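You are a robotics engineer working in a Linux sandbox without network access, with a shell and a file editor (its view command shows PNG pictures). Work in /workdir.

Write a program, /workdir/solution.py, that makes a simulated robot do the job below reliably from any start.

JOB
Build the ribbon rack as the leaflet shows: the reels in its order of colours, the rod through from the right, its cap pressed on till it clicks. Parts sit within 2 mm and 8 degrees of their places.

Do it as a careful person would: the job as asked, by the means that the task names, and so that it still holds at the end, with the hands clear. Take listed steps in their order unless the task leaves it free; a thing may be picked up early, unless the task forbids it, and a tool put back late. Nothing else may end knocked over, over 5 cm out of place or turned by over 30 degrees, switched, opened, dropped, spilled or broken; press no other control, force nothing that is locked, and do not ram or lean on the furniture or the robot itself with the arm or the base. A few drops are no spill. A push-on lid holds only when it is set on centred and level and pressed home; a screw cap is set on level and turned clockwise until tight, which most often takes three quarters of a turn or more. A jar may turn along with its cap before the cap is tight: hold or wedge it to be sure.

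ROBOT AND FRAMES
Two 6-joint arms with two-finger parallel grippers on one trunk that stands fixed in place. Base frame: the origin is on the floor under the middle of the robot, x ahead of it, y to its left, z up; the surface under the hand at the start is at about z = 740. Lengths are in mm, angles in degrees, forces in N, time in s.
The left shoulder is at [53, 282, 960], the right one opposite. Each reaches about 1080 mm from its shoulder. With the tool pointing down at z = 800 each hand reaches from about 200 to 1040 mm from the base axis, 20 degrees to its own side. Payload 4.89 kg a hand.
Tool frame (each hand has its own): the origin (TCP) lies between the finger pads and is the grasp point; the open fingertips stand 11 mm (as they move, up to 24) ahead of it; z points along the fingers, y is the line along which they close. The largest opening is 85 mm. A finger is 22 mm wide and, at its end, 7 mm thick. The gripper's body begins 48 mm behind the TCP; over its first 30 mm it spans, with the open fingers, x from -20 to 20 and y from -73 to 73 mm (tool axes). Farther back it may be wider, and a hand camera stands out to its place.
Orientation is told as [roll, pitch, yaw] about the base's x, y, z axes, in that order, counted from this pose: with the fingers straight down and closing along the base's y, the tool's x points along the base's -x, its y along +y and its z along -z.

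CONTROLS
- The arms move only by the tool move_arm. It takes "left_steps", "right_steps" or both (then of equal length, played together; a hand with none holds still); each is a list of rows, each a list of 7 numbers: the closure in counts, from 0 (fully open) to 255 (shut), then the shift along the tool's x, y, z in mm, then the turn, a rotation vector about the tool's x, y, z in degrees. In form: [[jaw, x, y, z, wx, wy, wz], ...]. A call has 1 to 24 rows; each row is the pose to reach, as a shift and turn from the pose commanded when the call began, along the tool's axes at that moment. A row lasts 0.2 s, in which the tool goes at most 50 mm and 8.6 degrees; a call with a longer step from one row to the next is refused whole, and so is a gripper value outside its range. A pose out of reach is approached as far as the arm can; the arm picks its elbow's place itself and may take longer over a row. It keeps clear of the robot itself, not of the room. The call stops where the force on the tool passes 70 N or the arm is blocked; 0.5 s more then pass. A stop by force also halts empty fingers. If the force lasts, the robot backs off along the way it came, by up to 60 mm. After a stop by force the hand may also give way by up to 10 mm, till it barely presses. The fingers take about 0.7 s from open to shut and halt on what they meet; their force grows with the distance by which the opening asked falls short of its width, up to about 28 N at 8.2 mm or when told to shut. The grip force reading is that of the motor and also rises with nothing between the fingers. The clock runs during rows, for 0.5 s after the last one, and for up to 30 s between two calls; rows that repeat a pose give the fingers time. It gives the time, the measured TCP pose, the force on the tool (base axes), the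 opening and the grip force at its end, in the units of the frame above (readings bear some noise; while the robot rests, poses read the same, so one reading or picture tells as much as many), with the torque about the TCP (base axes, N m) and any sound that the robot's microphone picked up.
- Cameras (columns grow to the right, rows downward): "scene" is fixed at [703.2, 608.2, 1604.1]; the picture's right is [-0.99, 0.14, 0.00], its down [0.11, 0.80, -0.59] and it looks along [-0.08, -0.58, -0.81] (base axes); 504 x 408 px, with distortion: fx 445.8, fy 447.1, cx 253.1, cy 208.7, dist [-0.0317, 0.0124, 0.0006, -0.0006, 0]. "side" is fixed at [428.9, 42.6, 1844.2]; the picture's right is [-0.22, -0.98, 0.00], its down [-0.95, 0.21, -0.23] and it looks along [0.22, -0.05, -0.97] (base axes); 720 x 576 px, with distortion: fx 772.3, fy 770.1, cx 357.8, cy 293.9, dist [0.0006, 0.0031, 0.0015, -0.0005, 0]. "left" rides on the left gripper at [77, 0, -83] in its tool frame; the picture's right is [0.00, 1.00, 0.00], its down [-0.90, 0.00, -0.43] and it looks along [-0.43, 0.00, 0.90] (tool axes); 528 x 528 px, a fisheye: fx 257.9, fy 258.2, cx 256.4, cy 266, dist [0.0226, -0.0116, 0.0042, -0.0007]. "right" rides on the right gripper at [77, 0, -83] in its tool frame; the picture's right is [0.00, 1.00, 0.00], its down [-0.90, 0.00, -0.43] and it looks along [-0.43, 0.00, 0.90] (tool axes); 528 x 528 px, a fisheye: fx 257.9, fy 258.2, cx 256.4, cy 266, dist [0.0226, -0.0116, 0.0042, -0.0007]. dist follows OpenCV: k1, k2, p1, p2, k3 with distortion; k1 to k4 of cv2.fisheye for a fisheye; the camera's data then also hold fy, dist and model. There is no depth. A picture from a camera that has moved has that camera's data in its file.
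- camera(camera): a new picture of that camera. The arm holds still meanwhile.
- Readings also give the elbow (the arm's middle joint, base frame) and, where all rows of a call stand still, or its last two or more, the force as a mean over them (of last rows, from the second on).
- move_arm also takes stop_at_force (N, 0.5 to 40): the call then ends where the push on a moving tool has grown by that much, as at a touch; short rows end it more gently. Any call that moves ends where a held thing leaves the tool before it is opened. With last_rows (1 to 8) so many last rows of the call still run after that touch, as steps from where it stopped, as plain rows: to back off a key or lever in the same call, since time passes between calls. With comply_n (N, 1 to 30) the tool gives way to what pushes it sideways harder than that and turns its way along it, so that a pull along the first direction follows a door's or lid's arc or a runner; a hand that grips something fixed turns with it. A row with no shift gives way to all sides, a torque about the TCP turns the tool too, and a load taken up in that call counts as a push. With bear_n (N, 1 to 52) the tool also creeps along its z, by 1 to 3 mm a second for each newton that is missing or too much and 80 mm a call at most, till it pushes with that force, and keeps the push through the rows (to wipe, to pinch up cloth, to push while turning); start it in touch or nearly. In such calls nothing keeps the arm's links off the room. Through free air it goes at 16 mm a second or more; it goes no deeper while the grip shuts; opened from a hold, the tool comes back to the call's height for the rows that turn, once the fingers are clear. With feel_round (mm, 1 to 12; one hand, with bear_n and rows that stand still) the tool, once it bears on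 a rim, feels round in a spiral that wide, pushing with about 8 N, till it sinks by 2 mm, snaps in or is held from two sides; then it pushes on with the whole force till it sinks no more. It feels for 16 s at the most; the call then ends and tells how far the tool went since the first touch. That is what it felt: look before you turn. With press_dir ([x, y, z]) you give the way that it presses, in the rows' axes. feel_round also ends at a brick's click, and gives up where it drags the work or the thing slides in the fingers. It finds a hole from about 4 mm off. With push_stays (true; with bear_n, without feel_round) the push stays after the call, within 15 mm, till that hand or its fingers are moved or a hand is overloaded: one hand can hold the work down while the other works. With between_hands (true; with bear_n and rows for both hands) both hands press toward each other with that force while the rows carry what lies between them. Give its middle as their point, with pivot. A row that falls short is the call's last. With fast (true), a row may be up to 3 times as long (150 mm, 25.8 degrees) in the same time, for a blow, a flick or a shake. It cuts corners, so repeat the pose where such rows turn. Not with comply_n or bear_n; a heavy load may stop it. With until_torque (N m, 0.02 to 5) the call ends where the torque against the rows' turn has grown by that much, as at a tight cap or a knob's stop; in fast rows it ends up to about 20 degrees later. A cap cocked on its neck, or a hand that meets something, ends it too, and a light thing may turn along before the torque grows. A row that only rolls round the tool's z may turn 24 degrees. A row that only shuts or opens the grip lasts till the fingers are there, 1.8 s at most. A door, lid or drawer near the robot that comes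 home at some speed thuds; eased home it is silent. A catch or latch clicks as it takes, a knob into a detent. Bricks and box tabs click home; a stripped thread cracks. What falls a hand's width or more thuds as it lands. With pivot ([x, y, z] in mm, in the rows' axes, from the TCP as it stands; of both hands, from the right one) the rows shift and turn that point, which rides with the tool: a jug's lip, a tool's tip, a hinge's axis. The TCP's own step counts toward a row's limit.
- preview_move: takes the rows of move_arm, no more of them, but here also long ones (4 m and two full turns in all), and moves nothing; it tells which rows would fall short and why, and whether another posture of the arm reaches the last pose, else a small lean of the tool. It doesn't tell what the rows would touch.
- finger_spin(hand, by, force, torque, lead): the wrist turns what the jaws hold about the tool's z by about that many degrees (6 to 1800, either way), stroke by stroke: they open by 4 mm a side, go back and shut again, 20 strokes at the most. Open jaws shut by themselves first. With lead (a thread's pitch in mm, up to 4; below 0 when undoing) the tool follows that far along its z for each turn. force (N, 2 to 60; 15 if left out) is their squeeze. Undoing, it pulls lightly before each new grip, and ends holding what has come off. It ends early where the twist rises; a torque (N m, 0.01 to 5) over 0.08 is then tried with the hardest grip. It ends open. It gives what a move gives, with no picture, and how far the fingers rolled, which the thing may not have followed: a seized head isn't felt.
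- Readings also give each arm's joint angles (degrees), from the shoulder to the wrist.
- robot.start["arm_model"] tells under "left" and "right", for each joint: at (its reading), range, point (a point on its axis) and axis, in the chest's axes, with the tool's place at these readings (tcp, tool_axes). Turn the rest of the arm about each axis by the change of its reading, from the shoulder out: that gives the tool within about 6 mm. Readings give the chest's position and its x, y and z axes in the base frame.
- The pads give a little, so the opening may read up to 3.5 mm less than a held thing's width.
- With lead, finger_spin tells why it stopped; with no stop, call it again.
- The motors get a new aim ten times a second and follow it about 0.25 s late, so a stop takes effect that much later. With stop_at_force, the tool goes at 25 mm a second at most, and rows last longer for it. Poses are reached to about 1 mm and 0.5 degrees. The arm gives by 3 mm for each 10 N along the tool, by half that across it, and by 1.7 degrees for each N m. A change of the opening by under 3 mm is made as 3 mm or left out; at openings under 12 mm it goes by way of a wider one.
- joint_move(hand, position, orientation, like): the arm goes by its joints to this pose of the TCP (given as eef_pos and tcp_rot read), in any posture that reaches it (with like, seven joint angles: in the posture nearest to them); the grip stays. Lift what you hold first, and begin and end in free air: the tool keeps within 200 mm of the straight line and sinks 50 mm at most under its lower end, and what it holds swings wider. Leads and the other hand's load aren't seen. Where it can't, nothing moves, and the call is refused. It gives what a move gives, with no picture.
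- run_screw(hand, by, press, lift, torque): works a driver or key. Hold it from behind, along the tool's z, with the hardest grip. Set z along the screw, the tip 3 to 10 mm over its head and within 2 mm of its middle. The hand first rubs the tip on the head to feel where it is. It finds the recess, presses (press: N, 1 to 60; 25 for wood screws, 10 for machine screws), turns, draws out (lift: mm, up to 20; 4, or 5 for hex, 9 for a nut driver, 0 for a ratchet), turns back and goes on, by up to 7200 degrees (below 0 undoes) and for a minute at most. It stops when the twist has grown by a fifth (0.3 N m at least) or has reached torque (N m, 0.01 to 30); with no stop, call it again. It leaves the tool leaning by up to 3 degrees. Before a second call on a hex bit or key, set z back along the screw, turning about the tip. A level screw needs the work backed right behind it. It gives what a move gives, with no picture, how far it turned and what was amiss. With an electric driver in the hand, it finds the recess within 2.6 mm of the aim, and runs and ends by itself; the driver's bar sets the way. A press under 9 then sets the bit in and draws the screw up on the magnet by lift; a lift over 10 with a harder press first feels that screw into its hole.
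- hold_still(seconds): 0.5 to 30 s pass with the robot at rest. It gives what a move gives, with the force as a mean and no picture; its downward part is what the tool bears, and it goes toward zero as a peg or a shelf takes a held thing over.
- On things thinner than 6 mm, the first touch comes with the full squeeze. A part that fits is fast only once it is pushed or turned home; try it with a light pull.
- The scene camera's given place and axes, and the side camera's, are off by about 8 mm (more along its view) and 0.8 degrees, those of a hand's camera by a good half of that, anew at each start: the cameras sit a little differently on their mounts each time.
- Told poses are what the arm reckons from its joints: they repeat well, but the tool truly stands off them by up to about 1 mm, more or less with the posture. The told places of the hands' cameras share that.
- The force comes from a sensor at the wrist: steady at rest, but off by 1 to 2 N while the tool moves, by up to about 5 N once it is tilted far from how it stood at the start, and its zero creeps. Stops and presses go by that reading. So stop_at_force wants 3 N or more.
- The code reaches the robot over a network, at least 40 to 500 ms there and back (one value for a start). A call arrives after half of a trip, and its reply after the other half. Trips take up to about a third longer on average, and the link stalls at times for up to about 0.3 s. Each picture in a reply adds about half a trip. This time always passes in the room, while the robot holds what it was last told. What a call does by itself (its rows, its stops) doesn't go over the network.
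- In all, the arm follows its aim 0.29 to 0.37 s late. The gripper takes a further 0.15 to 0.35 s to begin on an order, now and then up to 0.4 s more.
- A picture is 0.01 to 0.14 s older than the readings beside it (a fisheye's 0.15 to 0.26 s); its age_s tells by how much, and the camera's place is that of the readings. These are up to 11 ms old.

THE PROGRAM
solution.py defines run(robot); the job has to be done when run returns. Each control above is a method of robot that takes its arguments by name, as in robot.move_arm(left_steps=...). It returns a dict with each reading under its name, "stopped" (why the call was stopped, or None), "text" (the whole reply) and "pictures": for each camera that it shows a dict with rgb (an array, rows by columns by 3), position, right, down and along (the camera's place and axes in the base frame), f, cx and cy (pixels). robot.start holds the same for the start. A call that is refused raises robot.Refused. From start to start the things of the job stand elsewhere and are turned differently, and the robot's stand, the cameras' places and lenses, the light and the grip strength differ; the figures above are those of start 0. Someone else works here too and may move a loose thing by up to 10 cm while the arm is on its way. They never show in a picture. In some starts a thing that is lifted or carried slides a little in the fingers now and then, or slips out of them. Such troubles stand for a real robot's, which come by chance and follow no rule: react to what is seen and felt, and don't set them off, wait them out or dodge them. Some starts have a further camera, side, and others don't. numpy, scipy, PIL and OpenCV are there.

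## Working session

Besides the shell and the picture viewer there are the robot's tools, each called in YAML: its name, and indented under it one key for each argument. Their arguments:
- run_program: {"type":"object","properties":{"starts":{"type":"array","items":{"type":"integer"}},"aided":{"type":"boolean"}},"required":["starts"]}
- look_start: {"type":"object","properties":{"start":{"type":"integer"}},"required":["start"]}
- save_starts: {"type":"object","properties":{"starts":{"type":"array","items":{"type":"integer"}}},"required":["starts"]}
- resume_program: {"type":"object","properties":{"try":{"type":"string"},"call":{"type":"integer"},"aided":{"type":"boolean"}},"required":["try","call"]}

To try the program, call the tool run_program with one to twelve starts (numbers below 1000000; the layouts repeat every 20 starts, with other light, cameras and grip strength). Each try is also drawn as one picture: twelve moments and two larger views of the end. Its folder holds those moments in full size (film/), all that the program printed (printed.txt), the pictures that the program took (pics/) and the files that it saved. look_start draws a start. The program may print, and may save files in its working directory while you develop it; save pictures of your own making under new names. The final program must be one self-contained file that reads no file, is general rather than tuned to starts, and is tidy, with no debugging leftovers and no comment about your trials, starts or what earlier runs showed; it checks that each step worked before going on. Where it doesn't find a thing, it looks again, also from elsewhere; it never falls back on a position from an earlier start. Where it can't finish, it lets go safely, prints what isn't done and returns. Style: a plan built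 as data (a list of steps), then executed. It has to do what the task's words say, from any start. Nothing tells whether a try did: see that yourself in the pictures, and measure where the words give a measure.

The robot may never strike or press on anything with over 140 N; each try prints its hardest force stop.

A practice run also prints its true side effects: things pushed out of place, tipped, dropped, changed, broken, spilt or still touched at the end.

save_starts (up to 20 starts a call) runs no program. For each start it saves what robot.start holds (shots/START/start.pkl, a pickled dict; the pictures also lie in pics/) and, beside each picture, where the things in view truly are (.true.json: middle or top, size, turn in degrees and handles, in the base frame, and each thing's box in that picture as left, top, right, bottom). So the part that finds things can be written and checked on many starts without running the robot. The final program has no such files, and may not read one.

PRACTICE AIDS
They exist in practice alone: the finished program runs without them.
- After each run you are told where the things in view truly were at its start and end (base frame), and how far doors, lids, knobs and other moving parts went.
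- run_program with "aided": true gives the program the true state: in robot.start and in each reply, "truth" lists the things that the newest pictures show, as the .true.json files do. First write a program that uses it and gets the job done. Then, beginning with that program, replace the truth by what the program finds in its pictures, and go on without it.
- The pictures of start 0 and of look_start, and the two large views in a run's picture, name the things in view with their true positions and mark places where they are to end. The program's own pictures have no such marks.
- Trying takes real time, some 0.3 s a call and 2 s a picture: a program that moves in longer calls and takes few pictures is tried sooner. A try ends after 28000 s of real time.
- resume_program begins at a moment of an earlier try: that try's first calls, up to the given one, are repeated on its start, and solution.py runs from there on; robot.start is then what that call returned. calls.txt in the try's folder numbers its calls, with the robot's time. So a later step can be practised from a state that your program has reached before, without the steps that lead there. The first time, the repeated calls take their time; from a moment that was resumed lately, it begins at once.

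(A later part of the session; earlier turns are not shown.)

```bash
cd /workdir && awk '/STEP rod/{f=1} f' runs/041_start154/log.txt | cut -c1-190 | grep -v "sight base\|fingers" | head -150; cat mx.py
```

```text
[306 778s] STEP rod cpu 151
[306 778s]   grip rod w8+18 right c1.7 t0/0 s88
[308 787s]   sight rod m1.59 q0.59 n62 moved[-1.   0.3 -0.1] 0.2deg cpu0.1 
[310 791s]   sight rod m1.25 q0.65 n48 moved[ 0.6 -1.5 -0.1] 0.0deg cpu0.1 
[318 806s]   held rod m1.10 q0.64 n137 moved[-0.   0.4 -0. ] 0.1deg cpu0.4  w 7.7
[322 818s]   ! practice drop [] ('right', array([ 701.1, -345. ,  803. ]), array([-0.8,  0. , -1. ]))
[322 818s] PRINT rod: the rod has left the right hand
[327 831s]   in_rack rod 1 q0.44 n48 [197.5   0.4  -0. ]
[327 831s]   search rod 1 views rests 1.82[ 702. -397.  751.] 1.82[ 702. -397.  751.] 1.79[ 702. -396.  761.]
[327 831s]   find rod True 
[327 831s] STEP rod cpu 158
[327 831s]   grip rod w8+18 right c1.4 t2/0 s88
[329 843s]   sight rod m1.64 q0.65 n68 moved[-0.6 -0.7  0. ] 0.1deg cpu0.2 
[331 848s]   sight rod m1.23 q0.72 n54 moved[-0.4 -2.4  0. ] 0.0deg cpu0.1 
[339 862s]   held rod m0.61 q0.29 n62 moved[  0.    0.3 -13.4] 6.4deg cpu0.4  w 7.7
[345 877s]   held rod m0.98 q0.72 n28 moved[-0.  -0.1  8.6] 3.0deg cpu0.1  w 7.7
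[349 883s]   sight rod m1.61 q0.73 n60 moved[ 0.4  3.  -0.1] 0.1deg cpu0.2 
[349 883s] STEP rod cpu 164
[349 883s]   grip rod w8+18 right c1.5 t2/0 s88
[351 890s]   sight rod m1.69 q0.70 n73 moved[-0.  -0.2  0. ] 0.1deg cpu0.2 
[353 894s]   sight rod m1.23 q0.73 n55 moved[ 0.2 -1.6  0.1] 0.2deg cpu0.1 
[361 910s]   held rod m0.82 q0.49 n104 moved[ 0.  -2.1 13. ] 6.0deg cpu0.4  w 7.7
[367 924s]   held rod m0.98 q0.72 n28 moved[ 0.  -0.   2.9] 4.2deg cpu0.1  w 7.7
[371 930s]   sight rod m1.70 q0.80 n66 moved[ 0.3  2.7 -0. ] 0.0deg cpu0.2 
[371 930s] STEP rod cpu 169
[371 930s]   grip rod w8+18 right c1.5 t2/0 s88
[373 937s]   sight rod m1.67 q0.68 n71 moved[0.1 0.6 0.1] 0.2deg cpu0.1 
[375 941s]   sight rod m1.15 q0.61 n46 moved[-0.  -2.1  0.1] 0.0deg cpu0.1 
[383 957s]   held rod m0.79 q0.45 n93 moved[-0.  -0.1 13.9] 6.4deg cpu0.4  w 7.7
[389 971s]   held rod m1.11 q0.85 n33 moved[0.  0.  4.9] 2.6deg cpu0.1  w 7.7
[393 978s]   sight rod m1.62 q0.70 n59 moved[ 0.2  1.8 -0. ] 0.1deg cpu0.1 
[393 978s] STEP rod cpu 175
[393 978s]   grip rod w8+18 right c1.5 t2/0 s88
[395 984s]   sight rod m1.76 q0.77 n81 moved[0.2 0.3 0. ] 0.1deg cpu0.1 
[397 987s]   sight rod m1.21 q0.64 n54 moved[-0.6  5.9  0. ] 0.0deg cpu0.1 
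[398 989s]   grip rod w8+18 right c1.5 t2/0 s88
[400 994s]   sight rod m1.74 q0.76 n81 moved[ 0.5 -6.3 -0. ] 0.1deg cpu0.1 
[400 994s]   grip rod w8+18 right c1.7 t15/0 s88
[402 1001s]   sight rod m1.63 q0.69 n59 moved[-4.7 -0.2 -0. ] 2.0deg cpu0.1 
[404 1005s]   sight rod m1.43 q0.65 n53 moved[ 0.4 -0.5  0.1] 0.2deg cpu0.1 
[412 1021s]   held rod m0.76 q0.41 n88 moved[ 0.  -3.9 12.6] 6.3deg cpu0.4  w 7.7
[418 1036s]   held rod m0.77 q0.24 n16 moved[ -0.   -6.1 -29.8] 6.9deg cpu0.1  w 7.7
[422 1042s]   sight rod m1.59 q0.67 n58 moved[ 6.4  1.9 -0. ] 4.1deg cpu0.1 
[422 1042s] STEP rod cpu 188
[422 1042s]   grip rod w8+18 right c1.5 t2/0 s88
[424 1048s]   sight rod m1.72 q0.76 n80 moved[-1.6 -0.2  0. ] 0.7deg cpu0.1 
[426 1052s]   sight rod m1.16 q0.61 n48 moved[0.4 1.9 0. ] 0.2deg cpu0.1 
[434 1068s]   held rod m0.80 q0.46 n94 moved[-0.  -4.4 12.5] 5.9deg cpu0.4  w 7.7
[440 1082s]   held rod m1.03 q0.79 n31 moved[0.  0.  5.5] 0.6deg cpu0.1  w 7.7
[444 1088s]   sight rod m1.52 q0.65 n59 moved[ 0.8 -1.7  0. ] 0.1deg cpu0.1 
[444 1088s] STEP rod cpu 193
[444 1088s]   grip rod w8+18 right c1.5 t2/0 s88
[446 1094s]   sight rod m1.67 q0.70 n74 moved[0.4 0.3 0. ] 0.0deg cpu0.1 
[448 1098s]   sight rod m1.27 q0.77 n57 moved[-0.8 -1.7  0. ] 0.2deg cpu0.1 
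[456 1114s]   held rod m0.81 q0.47 n99 moved[ 0.  -2.9 13.8] 6.6deg cpu0.4  w 7.7
[462 1128s]   held rod m1.05 q0.76 n32 moved[-0.   0.1  0.4] 7.3deg cpu0.1  w 7.7
[466 1134s]   sight rod m1.57 q0.68 n57 moved[ 0.3  5.1 -0. ] 0.2deg cpu0.1 
[466 1134s] STEP rod cpu 198
[466 1134s]   grip rod w8+18 right c1.5 t2/0 s88
[468 1141s]   sight rod m1.65 q0.68 n71 moved[-0.  -0.2  0. ] 0.2deg cpu0.1 
[470 1144s]   sight rod m1.20 q0.69 n52 moved[ 0.2 -0.8  0.2] 0.2deg cpu0.1 
[477 1159s]   held rod m0.79 q0.45 n94 moved[-0.1 -3.4 13.1] 6.5deg cpu0.4  w 7.7
[483 1174s]   held rod m0.92 q0.66 n27 moved[ 0.  -0.   2.6] 4.1deg cpu0.1  w 7.7
[487 1180s]   sight rod m1.60 q0.70 n58 moved[0.1 2.  0. ] 0.5deg cpu0.1 
[487 1180s] STEP rod cpu 203
[487 1180s]   grip rod w8+18 right c1.5 t2/0 s88
[489 1186s]   sight rod m1.70 q0.71 n75 moved[-0.1  0.3  0. ] 0.0deg cpu0.1 
[491 1190s]   sight rod m1.31 q0.75 n58 moved[-0.1 -1.9  0.1] 0.0deg cpu0.1 
[498 1204s]   held rod m0.80 q0.44 n92 moved[ 0.  -0.6 12. ] 5.5deg cpu0.4  w 7.7
[504 1219s]   held rod m1.05 q0.77 n34 moved[ 0.  -0.3  1.8] 6.2deg cpu0.1  w 7.7
[508 1225s]   sight rod m1.64 q0.75 n62 moved[7.1 3.5 0. ] 3.7deg cpu0.1 
[508 1225s] STEP rod cpu 208
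[508 1225s]   grip rod w8+18 right c1.5 t2/0 s88
[510 1231s]   sight rod m1.70 q0.75 n79 moved[-1.4  0.2  0. ] 0.7deg cpu0.1 
[512 1235s]   sight rod m1.26 q0.72 n54 moved[ 0.4 -1.4  0.1] 0.2deg cpu0.1 
[519 1250s]   held rod m0.78 q0.42 n86 moved[ 0.   1.3 13.4] 6.2deg cpu0.4  w 7.7
[526 1266s]   held rod m1.06 q0.79 n33 moved[0.  0.5 1.2] 7.7deg cpu0.1  w 7.7
[530 1272s]   sight rod m1.57 q0.70 n62 moved[ 1.   3.8 -0. ] 0.3deg cpu0.1 
[530 1272s] STEP rod cpu 213
[530 1272s]   grip rod w8+18 right c1.5 t2/0 s88
[532 1278s]   sight rod m1.74 q0.75 n79 moved[0.2 0.4 0. ] 0.2deg cpu0.1 
[534 1282s]   sight rod m1.26 q0.74 n55 moved[-0.8 -2.1  0.1] 0.5deg cpu0.1 
[542 1298s]   held rod m0.81 q0.44 n92 moved[-0.   1.7 14.3] 6.7deg cpu0.4  w 7.7
[548 1312s]   held rod m1.16 q0.90 n35 moved[-0.  -0.   4.3] 2.1deg cpu0.1  w 7.7
[552 1318s]   sight rod m1.57 q0.70 n60 moved[ 1.6  2.4 -0. ] 0.0deg cpu0.1 
[552 1318s] STEP rod cpu 218
[552 1318s]   grip rod w8+18 right c1.5 t2/0 s88
[554 1324s]   sight rod m1.65 q0.70 n73 moved[-0.4 -0.4 -0. ] 0.0deg cpu0.1 
[556 1328s]   sight rod m1.22 q0.69 n52 moved[ 0.4 -1.4  0.1] 0.1deg cpu0.1 
[564 1345s]   held rod m0.88 q0.50 n105 moved[ 0.  -1.9 12.2] 5.9deg cpu0.3  w 7.7
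[571 1361s]   held rod m1.05 q0.77 n30 moved[ 0.  -0.   3.7] 2.6deg cpu0.1  w 7.7
[575 1367s]   sight rod m1.05 q0.43 n36 moved[ 0.6  3.1 -0. ] 0.3deg cpu0.1 
[575 1367s] STEP rod cpu 223
[575 1367s]   grip rod w8+18 right c1.5 t2/0 s88
[577 1373s]   sight rod m1.52 q0.63 n66 moved[-1.4 -1.9  0. ] 0.6deg cpu0.1 
[579 1377s]   sight rod m1.20 q0.68 n52 moved[0.1 0.6 0. ] 0.0deg cpu0.1 
[586 1392s]   held rod m1.15 q0.67 n142 moved[0.  0.2 3.5] 2.3deg cpu0.3  w 7.7
[592 1401s]   held rod m1.04 q0.59 n125 moved[-0.   0.5 -0.4] 0.1deg cpu0.3  w 7.7
[615 1452s]   in_rack rod 2 q0.94 n34 [-0.3 -0.  -0. ]
[615 1452s] STEP cap cpu 234
[615 1452s]   grip cap w22+18 left c8.3 t49/41 s0
[619 1469s]   sight cap m2.02 q0.88 n43 moved[ 0.8  0.5 -0.1] 0.0deg cpu0.1 
[621 1473s]   sight cap m1.74 q0.86 n31 moved[-1.3  0.7  0.4] 0.0deg cpu0.1 
[628 1493s]   held cap m1.61 q0.77 n17 moved[ 0.1 -0.2 -1.3] 0.1deg cpu0.1  w 20.8
[630 1496s]   held cap m1.78 q0.95 n19 moved[-0.2  0.1 -0.3] 0.1deg cpu0.1  w 20.8
[631 1500s]   ! practice drop [] ('left', array([696.8, 129.7, 801.9]), array([0.3, 3.2, 2.8]))
[631 1500s] PRINT cap: the cap has left the left hand
[637 1516s]   in_rack cap 1 q0.35 n12 [ 0.3 -0.  -0. ]
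[637 1516s]   search cap 1 views rests 2.08[697. 101. 740.] 2.08[697. 101. 740.] 1.33[696. 104. 760.]
[637 1516s]   find cap True 
[637 1516s] STEP cap cpu 240
[637 1516s]   grip cap w22+18 left c6.8 t49/41 s0
[639 1528s]   sight cap m2.14 q1.00 n38 moved[0.1 0.7 0. ] 0.0deg cpu0.1 
[641 1532s]   sight cap m2.11 q0.97 n37 moved[-0.1 -0.1  0.2] 0.0deg cpu0.1 
[648 1551s]   held cap m0.91 q0.77 n17 moved[0.  0.6 1.9] 0.1deg cpu0.1  w 21.1
[650 1553s]   held cap m0.86 q0.73 n16 moved[-0.4  1.2  0.1] 0.1deg cpu0.1  w 21.1
[656 1568s]   held cap m1.03 q0.67 n18 moved[-2.6  5.7  0.6] 0.1deg cpu0.1  w 21.1
[660 1574s]   sight cap m1.93 q0.77 n36 moved[ 6.  -5.1  0.1] 1.4deg cpu0.1 
[660 1574s] STEP cap cpu 248
[660 1574s]   grip cap w22+18 left c1.4 t4/4 s0
[662 1579s]   sight cap m2.11 q0.90 n43 moved[ 0.1 -0.5  0. ] 0.2deg cpu0.1 
[664 1583s]   sight cap m1.82 q0.69 n33 moved[-0.5 -0.1 -0.2] 3.1deg cpu0.1 
[671 1598s]   held cap m1.20 q0.81 n26 moved[-0.1 -0.6 -0.6] 0.6deg cpu0.1  w 22.1
[683 1622s]   in_rack cap 2 q0.86 n49 [-3.7  0.5  0.1]
[685 1631s]   ! stopped in row 7 (left hand): the force on the tool changed by as much as w [] ('left', array([697.2, 109.5, 802.8]), array([0.8, 0.7, 1.3]))
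[686 1632s]   !  [] ('left', array([697.3, 112. , 803.2]), array([ 0.9, -0.2,  1.1])) ('right', array([ 698.8, -191.8,  803. ]), array([-1.2,  0.5, -0.9]))
[687 1633s]   !  [] ('left', array([696.7, 111. , 802.9]), array([1. , 0.1, 1.3])) ('right', array([ 698.8, -191.8,  803. ]), array([-0.9,  0.8, -0.7]))
[688 1634s]   !  [] ('left', array([697.2, 109.6, 803.2]), array([0.9, 0.3, 1.3])) ('right', array([ 698.6, -190.5,  803.1]), array([-0.8,  0. , -0.8]))
[689 1635s]   !  [] ('left', array([697.2, 109.6, 803.2]), array([0.9, 0.4, 1.1])) ('right', array([ 698.6, -190.4,  803.1]), array([-0.9,  0.4, -0.9]))
[690 1637s]   !  [] ('left', array([697.5, 109.7, 803.3]), array([0.4, 3.6, 1.4])) ('right', array([ 698.4, -190.1,  803.1]), array([-1.3, -3.6, -0.4]))
[691 1638s]   !  [] ('left', array([697.3, 109.7, 803.3]), array([0.3, 6. , 1.2])) ('right', array([ 698.6, -189.7,  803.2]), array([-1.3, -5.9, -0.3]))
[692 1639s]   !  [] ('left', array([697.4, 109.9, 803.3]), array([0.4, 6.8, 1.6])) ('right', array([ 698.3, -189.4,  803.2]), array([-0.9, -6.8, -0.6]))
[693 1640s]   !  [] ('left', array([697.6, 109.7, 803.4]), array([0. , 9.4, 1.9])) ('right', array([ 698.4, -189.4,  803.2]), array([-1.4, -9.4, -0.4]))
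[694 1641s]   !  ['heard: snap'] ('left', array([697.2, 108.7, 803.5]), array([0.1, 9.3, 1.9])) ('right', array([ 698.5, -189.4,  803.2]), array([-1.2, -9.7, -0.4]))
[695 1642s]   !  [] ('left', array([696.5, 117. , 803.6]), array([ 0.9, -0.2,  1.3])) ('right', array([ 698.5, -196.9,  803.3]), array([-1.1,  0.2, -0.7]))
[703 1663s]   in_rack cap 2 q0.86 n50 [-1.9  0.6  0.1]
[703 1663s] STEP ruler cpu 254
[703 1663s]   grip ruler w18+18 right c2.5 t0/5 s4
[706 1679s]   sight ruler m2.33 q1.00 n144 moved[0.8 0.3 0.3] 0.1deg cpu0.1 
[708 1682s]   sight ruler m2.29 q1.00 n104 moved[0.  0.3 0.1] 0.1deg cpu0.1 
[710 1690s]   ! practice drop [] ('right', array([643.4, -45.9, 809.1]), array([-1.3,  0.2,  0.1]))
[710 1690s] PRINT ruler: the ruler has left the right hand
[715 1701s]   in_rack ruler 1 q0.96 n135 [-0.   0.6  0.3]
[715 1701s]   search ruler 1 views rests 1.70[648. -47. 761.] 1.66[648. -48. 767.] 1.56[647. -46. 761.]
[717 1708s]   in_rack ruler 2 q0.95 n271 [-0.2  0.5  0.4]
[717 1708s]   search ruler 2 views rests 1.69[646. -46. 761.] 1.65[647. -46. 761.] 1.55[647. -46. 760.]
[717 1708s]   find ruler True 
[717 1708s] STEP ruler cpu 265
[722 1725s]   in_rack ruler 2 q0.85 n328 [0.1 0.3 0.3]
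[722 1725s] STEP centring rod and reels cpu 266
# usage: mx.py RUN:call[:thing] ... [-r] [-hN] : one crop (about the thing, or the middle) from each, with the world as known after that call
from ov import *
ims=[]; raw='-r' in sys.argv; half=([int(a[2:]) for a in sys.argv if a.startswith('-h')] or [140])[0]; k=max(1,round(280/half)); cache={}
for a in [a for a in sys.argv[1:] if a[0]!='-']:
    r,n,*name=a.split(':'); n=int(n); run=glob.glob(f'/workdir/runs/{r}*')[0].split('/')[-1]
    S=cache.get(run) or cache.setdefault(run,states(run)); b,v=view_at(run,n,S)
    im=draw(v,[] if raw else [(t.shape,t.pose) for t in b.known(b.room)]+[(b.things[x].shape,b.things[x].pose) for x in name if b.things[x].leeway is None],scale=k)
    c=v.project(b.things[name[0]].middle) if name else np.array([264,280]); c=np.clip((c*k).astype(int),half*k,(528-half)*k)
    im=im[c[1]-half*k:c[1]+half*k,c[0]-half*k:c[0]+half*k].copy(); cv2.putText(im,a,(5,20),0,.6,(0,255,255),2); ims.append(im)
m=min(len(ims),3 if len(ims)!=4 else 2)
while len(ims)%m: ims.append(ims[0]*0)
out=np.vstack([np.hstack(ims[i:i+m]) for i in range(0,len(ims),m)]); z=min(1,1260/out.shape[1]); cv2.imwrite("/workdir/v/a.png",cv2.resize(out,None,fx=z,fy=z,interpolation=cv2.INTER_AREA))
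```

```bash
cd /workdir && export OMP_NUM_THREADS=1 OPENBLAS_NUM_THREADS=1 && cat ov.py && grep -n "camera" runs/041_start154/calls.txt | awk -F: '$1>305 && $1<365' | cut -c1-100; sed -n 1,299p src/20_parts.py
```

```text
# usage: ov.py RUN n1 n2 ... [-c crop] [-r raw]; draws the program's world on its pictures
from off import *
import json
from PIL import Image
def states(run):
    f=open(f'/workdir/runs/{run}/states.pkl','rb'); S={}
    while True:
        try: n,s=pickle.load(f); S[n]=s
        except EOFError: return S
def bench_at(s):
    r=R0(); r.start=s['readings']; b=Bench(r); b.table=s['table']
    for k,v in s['things'].items(): b.things[k].__dict__.update(v)
    for h in b.hands: h.__dict__.update(s['hands'][h.side]); h.load=h.load and b.things[h.load]; h.pinch=h.pinch and Pinch(**h.pinch) if hasattr(h,"pinch") and isinstance(h.pinch,dict) else None
    return b
def view_at(run,n,S,b=None):
    cams=[int(l.split()[0]) for l in open(f'/workdir/runs/{run}/calls.txt') if 'camera' in l]
    files=sorted(glob.glob(f'/workdir/runs/{run}/pics/*.png'),key=lambda f:int(f.split('/')[-1].split('_')[0]))
    f=files[cams.index(n)-len(cams)]
    j=json.load(open(f[:-4]+'.json')); j['rgb']=np.array(Image.open(f).convert('RGB')); side=f[:-4].split('_')[-1]
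    own=bench_at(S[n]); v=View(getattr(own,side),j)
    if b: v.hand=getattr(b,side)
    return own,v
if __name__=='__main__':
    run=glob.glob(f'/workdir/runs/{sys.argv[1]}*')[0].split('/')[-1]; S=states(run); ims=[]
    args=sys.argv[2:]; raw='-r' in args; full='-f' in args
    for n in [int(a) for a in args if a[0]!='-']:
        b,v=view_at(run,n,S)
        im=draw(v,[] if raw else [(t.shape,t.pose) for t in b.known(b.room)],scale=2)
        im=cv2.resize(im,None,fx=.62,fy=.62,interpolation=cv2.INTER_AREA) if full else im[300:940,200:840]
        cv2.putText(im,str(n),(5,20),0,.7,(0,255,255),2); ims.append(im)
    k=min(len(ims),3 if len(ims)!=4 else 2)
    while len(ims)%k: ims.append(ims[0]*0)
    cv2.imwrite('/workdir/v/a.png',np.vstack([np.hstack(ims[i:i+k]) for i in range(0,len(ims),k)]))
306:306 778.0 s camera
308:308 787.0 s camera
310:310 791.0 s camera
315:315 803.4 s camera
317:317 806.6 s camera
318:318 806.8 s camera
321:321 812.8 s camera
327:327 831.3 s camera
329:329 843.5 s camera
331:331 847.6 s camera
336:336 859.3 s camera
338:338 862.5 s camera
339:339 862.7 s camera
345:345 877.0 s camera
349:349 883.6 s camera
351:351 889.8 s camera
353:353 893.7 s camera
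358:358 906.6 s camera
360:360 909.9 s camera
361:361 910.1 s camera
# --------------------------------------------------------------------------
# The kit. Rack axes: x along the rod from left to right, y to the back, z up.
# Every part is drawn as it sits in the rack.
# --------------------------------------------------------------------------
PITCH = 31.8
AXIS_Y, AXIS_Z, ROD_Z = 13.0, 50.0, 49.4
SLOT_FLOOR, BASE_TOP, CRADLE_TOP = 8.0, 20.0, 36.0
CHEEK_X, CHEEK_FACE = 113.3, 117.8
PEG_X, PEG_Y, PEG_TOP = 90.0, -39.5, 30.0
ROD_LENGTH, KNOB_LENGTH, CAP_LENGTH = 254.0, 18.0, 22.0
HOLDER_SLOTS = [(46 * i - 69, 45 * j, 5) for i in range(4) for j in (-1, 1)]
ACROSS = turn(Z, 90)
EITHER_WAY = pose(), turn(Z, 180)


def base_shape():
    shape = Shape(4).box(-127, 127, -53, 53, 0, BASE_TOP)
    slots = [((i - 2.5) * PITCH, 2.9) for i in range(6)] + [(-CHEEK_X, 4.9), (CHEEK_X, 4.9)]
    for x, half in slots:
        shape.mark(rectangle(x - half, x + half, AXIS_Y - 24.4, AXIS_Y + 24.4), BASE_TOP)
    for bay, side in itertools.product(range(-3, 4), (1, -1)):
        wedge = np.array([(8.2, BASE_TOP), (24, BASE_TOP), (24, CRADLE_TOP - 0.2)])[::side]
        shape.prism(wedge * (side, 1) + (AXIS_Y, 0), bay * PITCH - 12, bay * PITCH + 12, ALONG_X,
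                    lowest=BASE_TOP + 0.1)
    for x in (-PEG_X, PEG_X):
        shape.prism(arc(2.7, (x, PEG_Y), step=30), BASE_TOP, PEG_TOP, rims=(False, True))
    return shape.done()


def add_plate(shape, thickness, height, at=(0, 0, 0)):
    frame = pose(at) @ ALONG_X
    outline = np.vstack([[(-24.07, 0), (24.07, 0)], arc(24.07, (0, height - 24), 0, 180)])
    shape.prism(outline, -thickness / 2, thickness / 2, frame)
    for side in (1, -1):
        shape.mark(arc(4.75, (0, 42), step=30), side * thickness / 2, side, frame)
    return shape


def reel_shape():
    shape = Shape(4).prism(arc(25.6), -9.8, 9.8, ALONG_X)
    for side in (1, -1):
        shape.prism(arc(27), *sorted((9.8 * side, 11 * side)), ALONG_X, rims=(side < 0, side > 0), ribs=False)
        shape.mark(arc(11, step=20), side * 11, side, ALONG_X)
        shape.mark(arc(6, step=30), side * 11, side, ALONG_X)
    return shape.done()


def reel_skin():
    """Points on a reel's ribbon and on the coloured parts of its faces, and which way each one faces."""
    ribbon = [((x, *25.7 * out), (0, *out)) for x in (-6, -3, 0, 3, 6) for out in arc(1)]
    faces = [((11.1 * side, *at), side * X) for side in (1, -1) for radius in (15, 19, 23) for at in arc(radius)]
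    return np.array(ribbon + faces).transpose(1, 0, 2)


def cap_shape():
    shape = Shape().prism(arc(11.1, step=15), 2 - CAP_LENGTH, 0, ALONG_X, rims=(False, True))
    shape.prism(arc(9, step=15), -CAP_LENGTH, 2 - CAP_LENGTH, ALONG_X, rims=(True, False), ribs=False)
    return shape.mark(arc(4.2, step=10), 0, 1, ALONG_X).done()


def knob_shape():
    shape = Shape().prism(arc(11, step=15), 0, KNOB_LENGTH - 2, ALONG_X, rims=(True, False))
    return shape.prism(arc(9, step=15), KNOB_LENGTH - 2, KNOB_LENGTH, ALONG_X, rims=(False, True), ribs=False).done()


def rod_shape():
    shape = knob_shape()
    shape.spacing, shape.gleaming = 6, True
    shape.prism(arc(4, step=22.5), 6 - ROD_LENGTH, 0, ALONG_X, rims=(False, False))
    shape.prism(arc(1.5, step=60), -ROD_LENGTH, 6 - ROD_LENGTH, ALONG_X, rims=(True, False), ribs=False)
    return shape.done()


def ruler_shape():
    shape = Shape(4).box(-100, 100, -9, 9, 0, 10)
    for x, (z, up) in itertools.product((-PEG_X, PEG_X), ((10, 1), (0, -1))):
        shape.mark(arc(3.5, (x, 0), step=20), z, up)
    return shape.done()


def holder_shape(plates=()):
    shape = Shape(5).box(-90, 90, -80, 80, 0, 15)
    for at in plates:
        add_plate(shape, 6, 68, at)
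    return shape.done()


def stand_shape():
    shape = Shape(5).box(-91, 91, -12, 12, 0, 4)
    for x, y in itertools.product((-85, 85), (-8.2, 8.2)):
        shape.box(x - 6, x + 6, y - 3.8, y + 3.8, 4, 22)
    return shape.done()


def room_shape():
    """The leaflet on its easel, the wall and the sill, from the middle of the leaflet's foot."""
    across = pose(axes=np.array([X, Z, -Y]).T)
    shape = Shape(10)
    for z in np.arange(0, 260, 26):
        step = np.array([(0.57 * z, z), (195, z), (195, z + 26), (0.57 * (z + 26), z + 26)])
        shape.prism(step, -210, 210, across, ribs=False)
    shape.spacing = 60
    return shape.box(195, 400, -1100, 1100, 0, 900).box(135, 200, -1100, 1100, 255, 380).done()


def room_zone():
    """The room, and the space that the leaflets and kits on the neighbouring tables may take up."""
    shape = room_shape()
    for side in (1, -1):
        shape.box(0, 195, *sorted((625 * side, 1100 * side)), 0, 420)
        shape.box(-600, 0, *sorted((700 * side, 1100 * side)), 0, 80)
    return shape.done()


def fingertip(opening):
    """How far the fingertips stand ahead of the TCP."""
    return float(np.interp(opening, (0, 13, 35, 53, 70, 85), (24, 24.3, 23.3, 20.7, 16.5, 11)))


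@functools.lru_cache(maxsize=None)
def gripper_shape(opening, camera=True):
    tip, g = fingertip(opening), opening / 2
    shape = Shape(4)
    for side in (1, -1):
        def mirrored(points):
            return (np.array(points, float) * (side, 1))[::side]
        shape.spacing = 3
        shape.prism(mirrored(rectangle(g, g + 7, tip - 38, tip)), -11, 11, ALONG_X)
        shape.prism(mirrored(rectangle(g + 7, g + 13.5, tip - 42, tip - 7)), -8, 8, ALONG_X)
        shape.spacing = 5
        linkage = cv2.convexHull(np.float32([(g + 1, tip - 38), (g + 13, tip - 38), (g + 34, tip - 44),
                                             (70, -72), (70, -96), (7, -96), (7, -64)]))[:, 0]
        shape.prism(mirrored(linkage), -19, 19, ALONG_X)
    shape.prism(np.array([(-43, -103), (43, -103), (43, -80), (22, -47), (-22, -47), (-43, -80)]), -16, 16, ALONG_X)
    shape.spacing = 7
    shape.box(-57, -28, -19, 19, -122, -82)
    if camera:
        across = pose(axes=np.array([X, Z, -Y]).T)
        housing = np.array([(37, -130), (76, -118), (102, -106), (92, -84), (72, -70), (37, -116)])
        shape.prism(housing, -14, 14, across)
    shape.spacing = 12
    return shape.prism(arc(39, step=20), -200, -102).done()


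# Colour ranges against the table's: (red over blue), (green over both), (lightness), as logarithms.
PAINTS = {
    "table": ((-0.22, 0.17), (-0.07, 0.07), (-0.9, 0.6)),
    "paper": ((0.15, 0.55), (-0.08, 0.1), (0.08, 2)),
    "wood": ((0.4, 1.7), (-0.05, 0.22), (-1.3, 2)),
    "pale": ((0.4, 1.15), (-0.02, 0.17), (-0.9, 2)),
    "dark": ((0.38, 1.5), (-0.2, 0.05), (-3, -0.05)),
    "brass": ((0.35, 1.8), (0.04, 0.5), (-0.7, 2)),
}
WHITE = 0.28                        # white's red over blue, against the table's
RIBBONS = {"red": (-27, 1.25), "orange": (3, 1.25), "yellow": (23, 1.05), "green": (91, 0.65),      # hue and depth
           "blue": (-176, 0.9), "purple": (-113, 0.64), "pink": (-52, 0.42)}

# How far a fit may shift (mm) and turn (degrees) a pose along each axis.
RESTING = np.array([4, 4, 0.5, 0.2, 0.2, 4])
LOOSE = np.array([4, 4, 4, 6, 6, 6])
PINCHED = np.array([4, 0.8, 4, 1.5, 8, 1.5])
SETTLED = np.array([1, 1, 0.5, 0.2, 0.2, 0.5])
CLAMPED = np.array([4, 0.01, 4, 0.01, 8, 0.01])
BEDDED = np.array([4, 0.8, 4, 0.5, 1, 0.5])
SEATED = np.array([2, 0.4, 0.4, 0.6, 0.8, 0.8])
SLOTTED = np.array([1, 4, 4, 6, 2, 1])


@dataclass(eq=False)
class Pinch:
    """A way to take a part: the pads close along the y axis of a frame that lies in it."""
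    width: float
    face: tuple                     # x and z ranges over which the pads can bear
    holds: list                     # x, z and how far the fingertips reach past there; the best first
    onto: list                      # the poses in which a part that is held so is put down
    frame: np.ndarray = field(default_factory=pose)
    flips: tuple = (0, 180)         # turns of the tool about its own axis
    slack: int = 18                 # how much wider than the part the fingers open to take it

    @property
    def wide(self):
        return min(85, self.width + self.slack)

    @property
    def loose(self):
        return self.width + 6


@dataclass(eq=False)
class Kind:
    shape: Shape
    rests: list                     # the poses in which it can lie on a table, the usual one first
    pinches: list = ()              # the first one suits its seat; the others get it out of awkward places
    painted: tuple = (0,)           # which of its solids show its paint
    round: bool = False             # the same all round its x axis
    twins: tuple = (pose(),)        # the ways round in which it is the same
    approach: tuple = (0, 0, 20)    # from its seat to where it is lined up
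    leans: tuple = (0,)             # angles about its x at which it can go in
    short: float = 1.0              # it may be let go this far short of its seat
    track: tuple = (0,)             # how far along the rod from its seat it may be found
    play: float = 0.0               # and how far from it it still counts as seated
    sway: tuple = (0,)              # angles at which it may lean in its slot
    slip: np.ndarray = field(default_factory=lambda: PINCHED)       # its leeway in the fingers
    bulk: Shape = None              # what of it no other part can pass through
    zone: Shape = None              # what the hands keep out of
    filling: np.ndarray = field(init=False)

    def __post_init__(self):
        self.bulk, self.zone = self.bulk or self.shape, self.zone or self.shape
        self.filling = self.shape.filling(self.painted)

    def spot(self, at):
        """The place on the table over which the bulk of its paint lies at a pose."""
        return place(at, self.filling.mean(0))[:2]


def lying(height, tilt=90):
    return pose((0, 0, height)) @ turn(Y, -tilt)


def rolled(height, roll=90):
    return pose((0, 0, height)) @ turn(X, roll)


def plate_kind(thickness, height, grips):
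    half, middle = thickness / 2, height / 2
    flat, erect, on_edge = lying(half), pose(), rolled(24)
    pinches = [Pinch(48, (-half, half, 1, height - 24), [(0, z, 5) for z in grips], [flat, erect]),
               Pinch(height, (-half, half, -6, 6), [(0, 0, 5), (0, 0, 1)], [flat], rolled(middle)),
               Pinch(thickness, (-24, 24, 0, height - 8), [(0, middle, 0), (0, middle, -12)], [erect, on_edge], ACROSS)]
    return Kind(add_plate(Shape(), thickness, height).done(), [flat, erect, on_edge], pinches, twins=EITHER_WAY,
                approach=(0, 0, 44), short=6, play=1, sway=(0, -2, 2, -4, 4))


def reel_kind():
    flat, on_rim = lying(11), lying(27, 0)
    pinches = [Pinch(54, (-11, 11, 0, 0), [(0, 0, 12), (0, 0, 7)], [flat, on_rim]),
               Pinch(22, (-19, 19, -19, 19), [(0, 0, 4), (0, 0, -8)], [on_rim], ACROSS)]
    return Kind(reel_shape(), [flat, on_rim], pinches, round=True, twins=EITHER_WAY, approach=(0, 0, 72), short=7,
                track=(0, -1.5, 1.5, -3, 3), play=2.5)


def rod_kind():
    in_stand, on_top = lying(20, 0), lying(11, 1.6)
    pinches = [Pinch(8, (-240, -2, 0, 0), [(x, 0, 10) for x in (-58, -72, -90)], [on_top], flips=(0,)),
               Pinch(8, (-240, -2, 0, 0), [(x, 0, 8) for x in (-105, -125, -80, -150, -45, -25)], [on_top])]
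    return Kind(rod_shape(), [in_stand, on_top], pinches, round=True, approach=(ROD_LENGTH + 12, 0, 0),
                leans=(0, 20, -20), short=121, track=range(0, 200, 3), play=1, slip=CLAMPED, bulk=knob_shape())


def cap_kind():
    rests = [lying(0, -90), lying(11, 0), lying(CAP_LENGTH)]
    pinches = [Pinch(22, (-20, 0, 0, 0), [(-13, 0, 8), (-13, 0, 4)], rests),
               Pinch(22, (-7, 7, -7, 7), [(0, 0, 6), (0, 0, 1)], rests[1:2], shifted(ACROSS, -11 * X))]
    return Kind(cap_shape(), rests, pinches, round=True, approach=(-28, 0, 0), leans=(0, 20, -20), short=10,
                track=range(0, -16, -2), play=1, slip=BEDDED)


def ruler_kind():
    toppling, overturned = [rolled(16, 45)], tuple(rolled(10, 180) @ way for way in EITHER_WAY)
    pinches = [Pinch(18, (-95, 95, 0.5, 10), [(x, 9, 5) for x in (0, -30, 30)], [pose()]),
               Pinch(18, (-100, 100, 0.5, 10), [(x, 9, 6) for x in (-65, 65, -90, 90)], [pose()]),
               Pinch(10, (-100, 100, -9, 9), [(x, 0, 0) for x in (0, -40, 40, -85, 85)], toppling, rolled(5))]
    return Kind(ruler_shape(), [pose(), rolled(9)], pinches, twins=EITHER_WAY + overturned,
                approach=(0, 0, 22), leans=(0, 5, -5), short=6.5)


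BASE = Kind(base_shape(), [pose()], [Pinch(48, (-12, 12, 21, 35), [(0, 28, 6)], [pose()], pose(AXIS_Y * Y))])
CHEEK = plate_kind(9, 78, (38, 42, 34, 24, 14))
DIVIDER = plate_kind(5, 66, (35, 38, 31, 24, 14))
PLATES = CHEEK, DIVIDER
REEL, ROD, CAP, RULER = reel_kind(), rod_kind(), cap_kind(), ruler_kind()
FULL_HOLDER = Kind(holder_shape(HOLDER_SLOTS), [pose()], painted=range(1, 9))
HOLDER = Kind(holder_shape(), [pose()])
STAND = Kind(stand_shape(), [pose()])
ROOM = Kind(room_shape(), [pose()], zone=room_zone())
REEL_SKIN, SKIN_NORMALS = reel_skin()


@dataclass(eq=False)
class Thing:
    name: str
    kind: Kind
    paint: str = None
    pose: np.ndarray = None         # where it is, or was last seen
    leeway: np.ndarray = None       # how it is free to move there; None while it is lost
    home: np.ndarray = None         # its place in the rack, from when its turn has come
    seat: np.ndarray = None         # just how it sits there, once it does
    spurned: list = field(default_factory=list)     # tool poses with which taking it has failed

    @property
    def shape(self):
        return self.kind.shape

    @property
    def middle(self):
        return place(self.pose, self.shape.middle)
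```

```bash
cd /workdir && export OMP_NUM_THREADS=1 OPENBLAS_NUM_THREADS=1 && python3 ov.py 041_start154 336 338 339 315 317 318 -f
```

```text
(no output)
```

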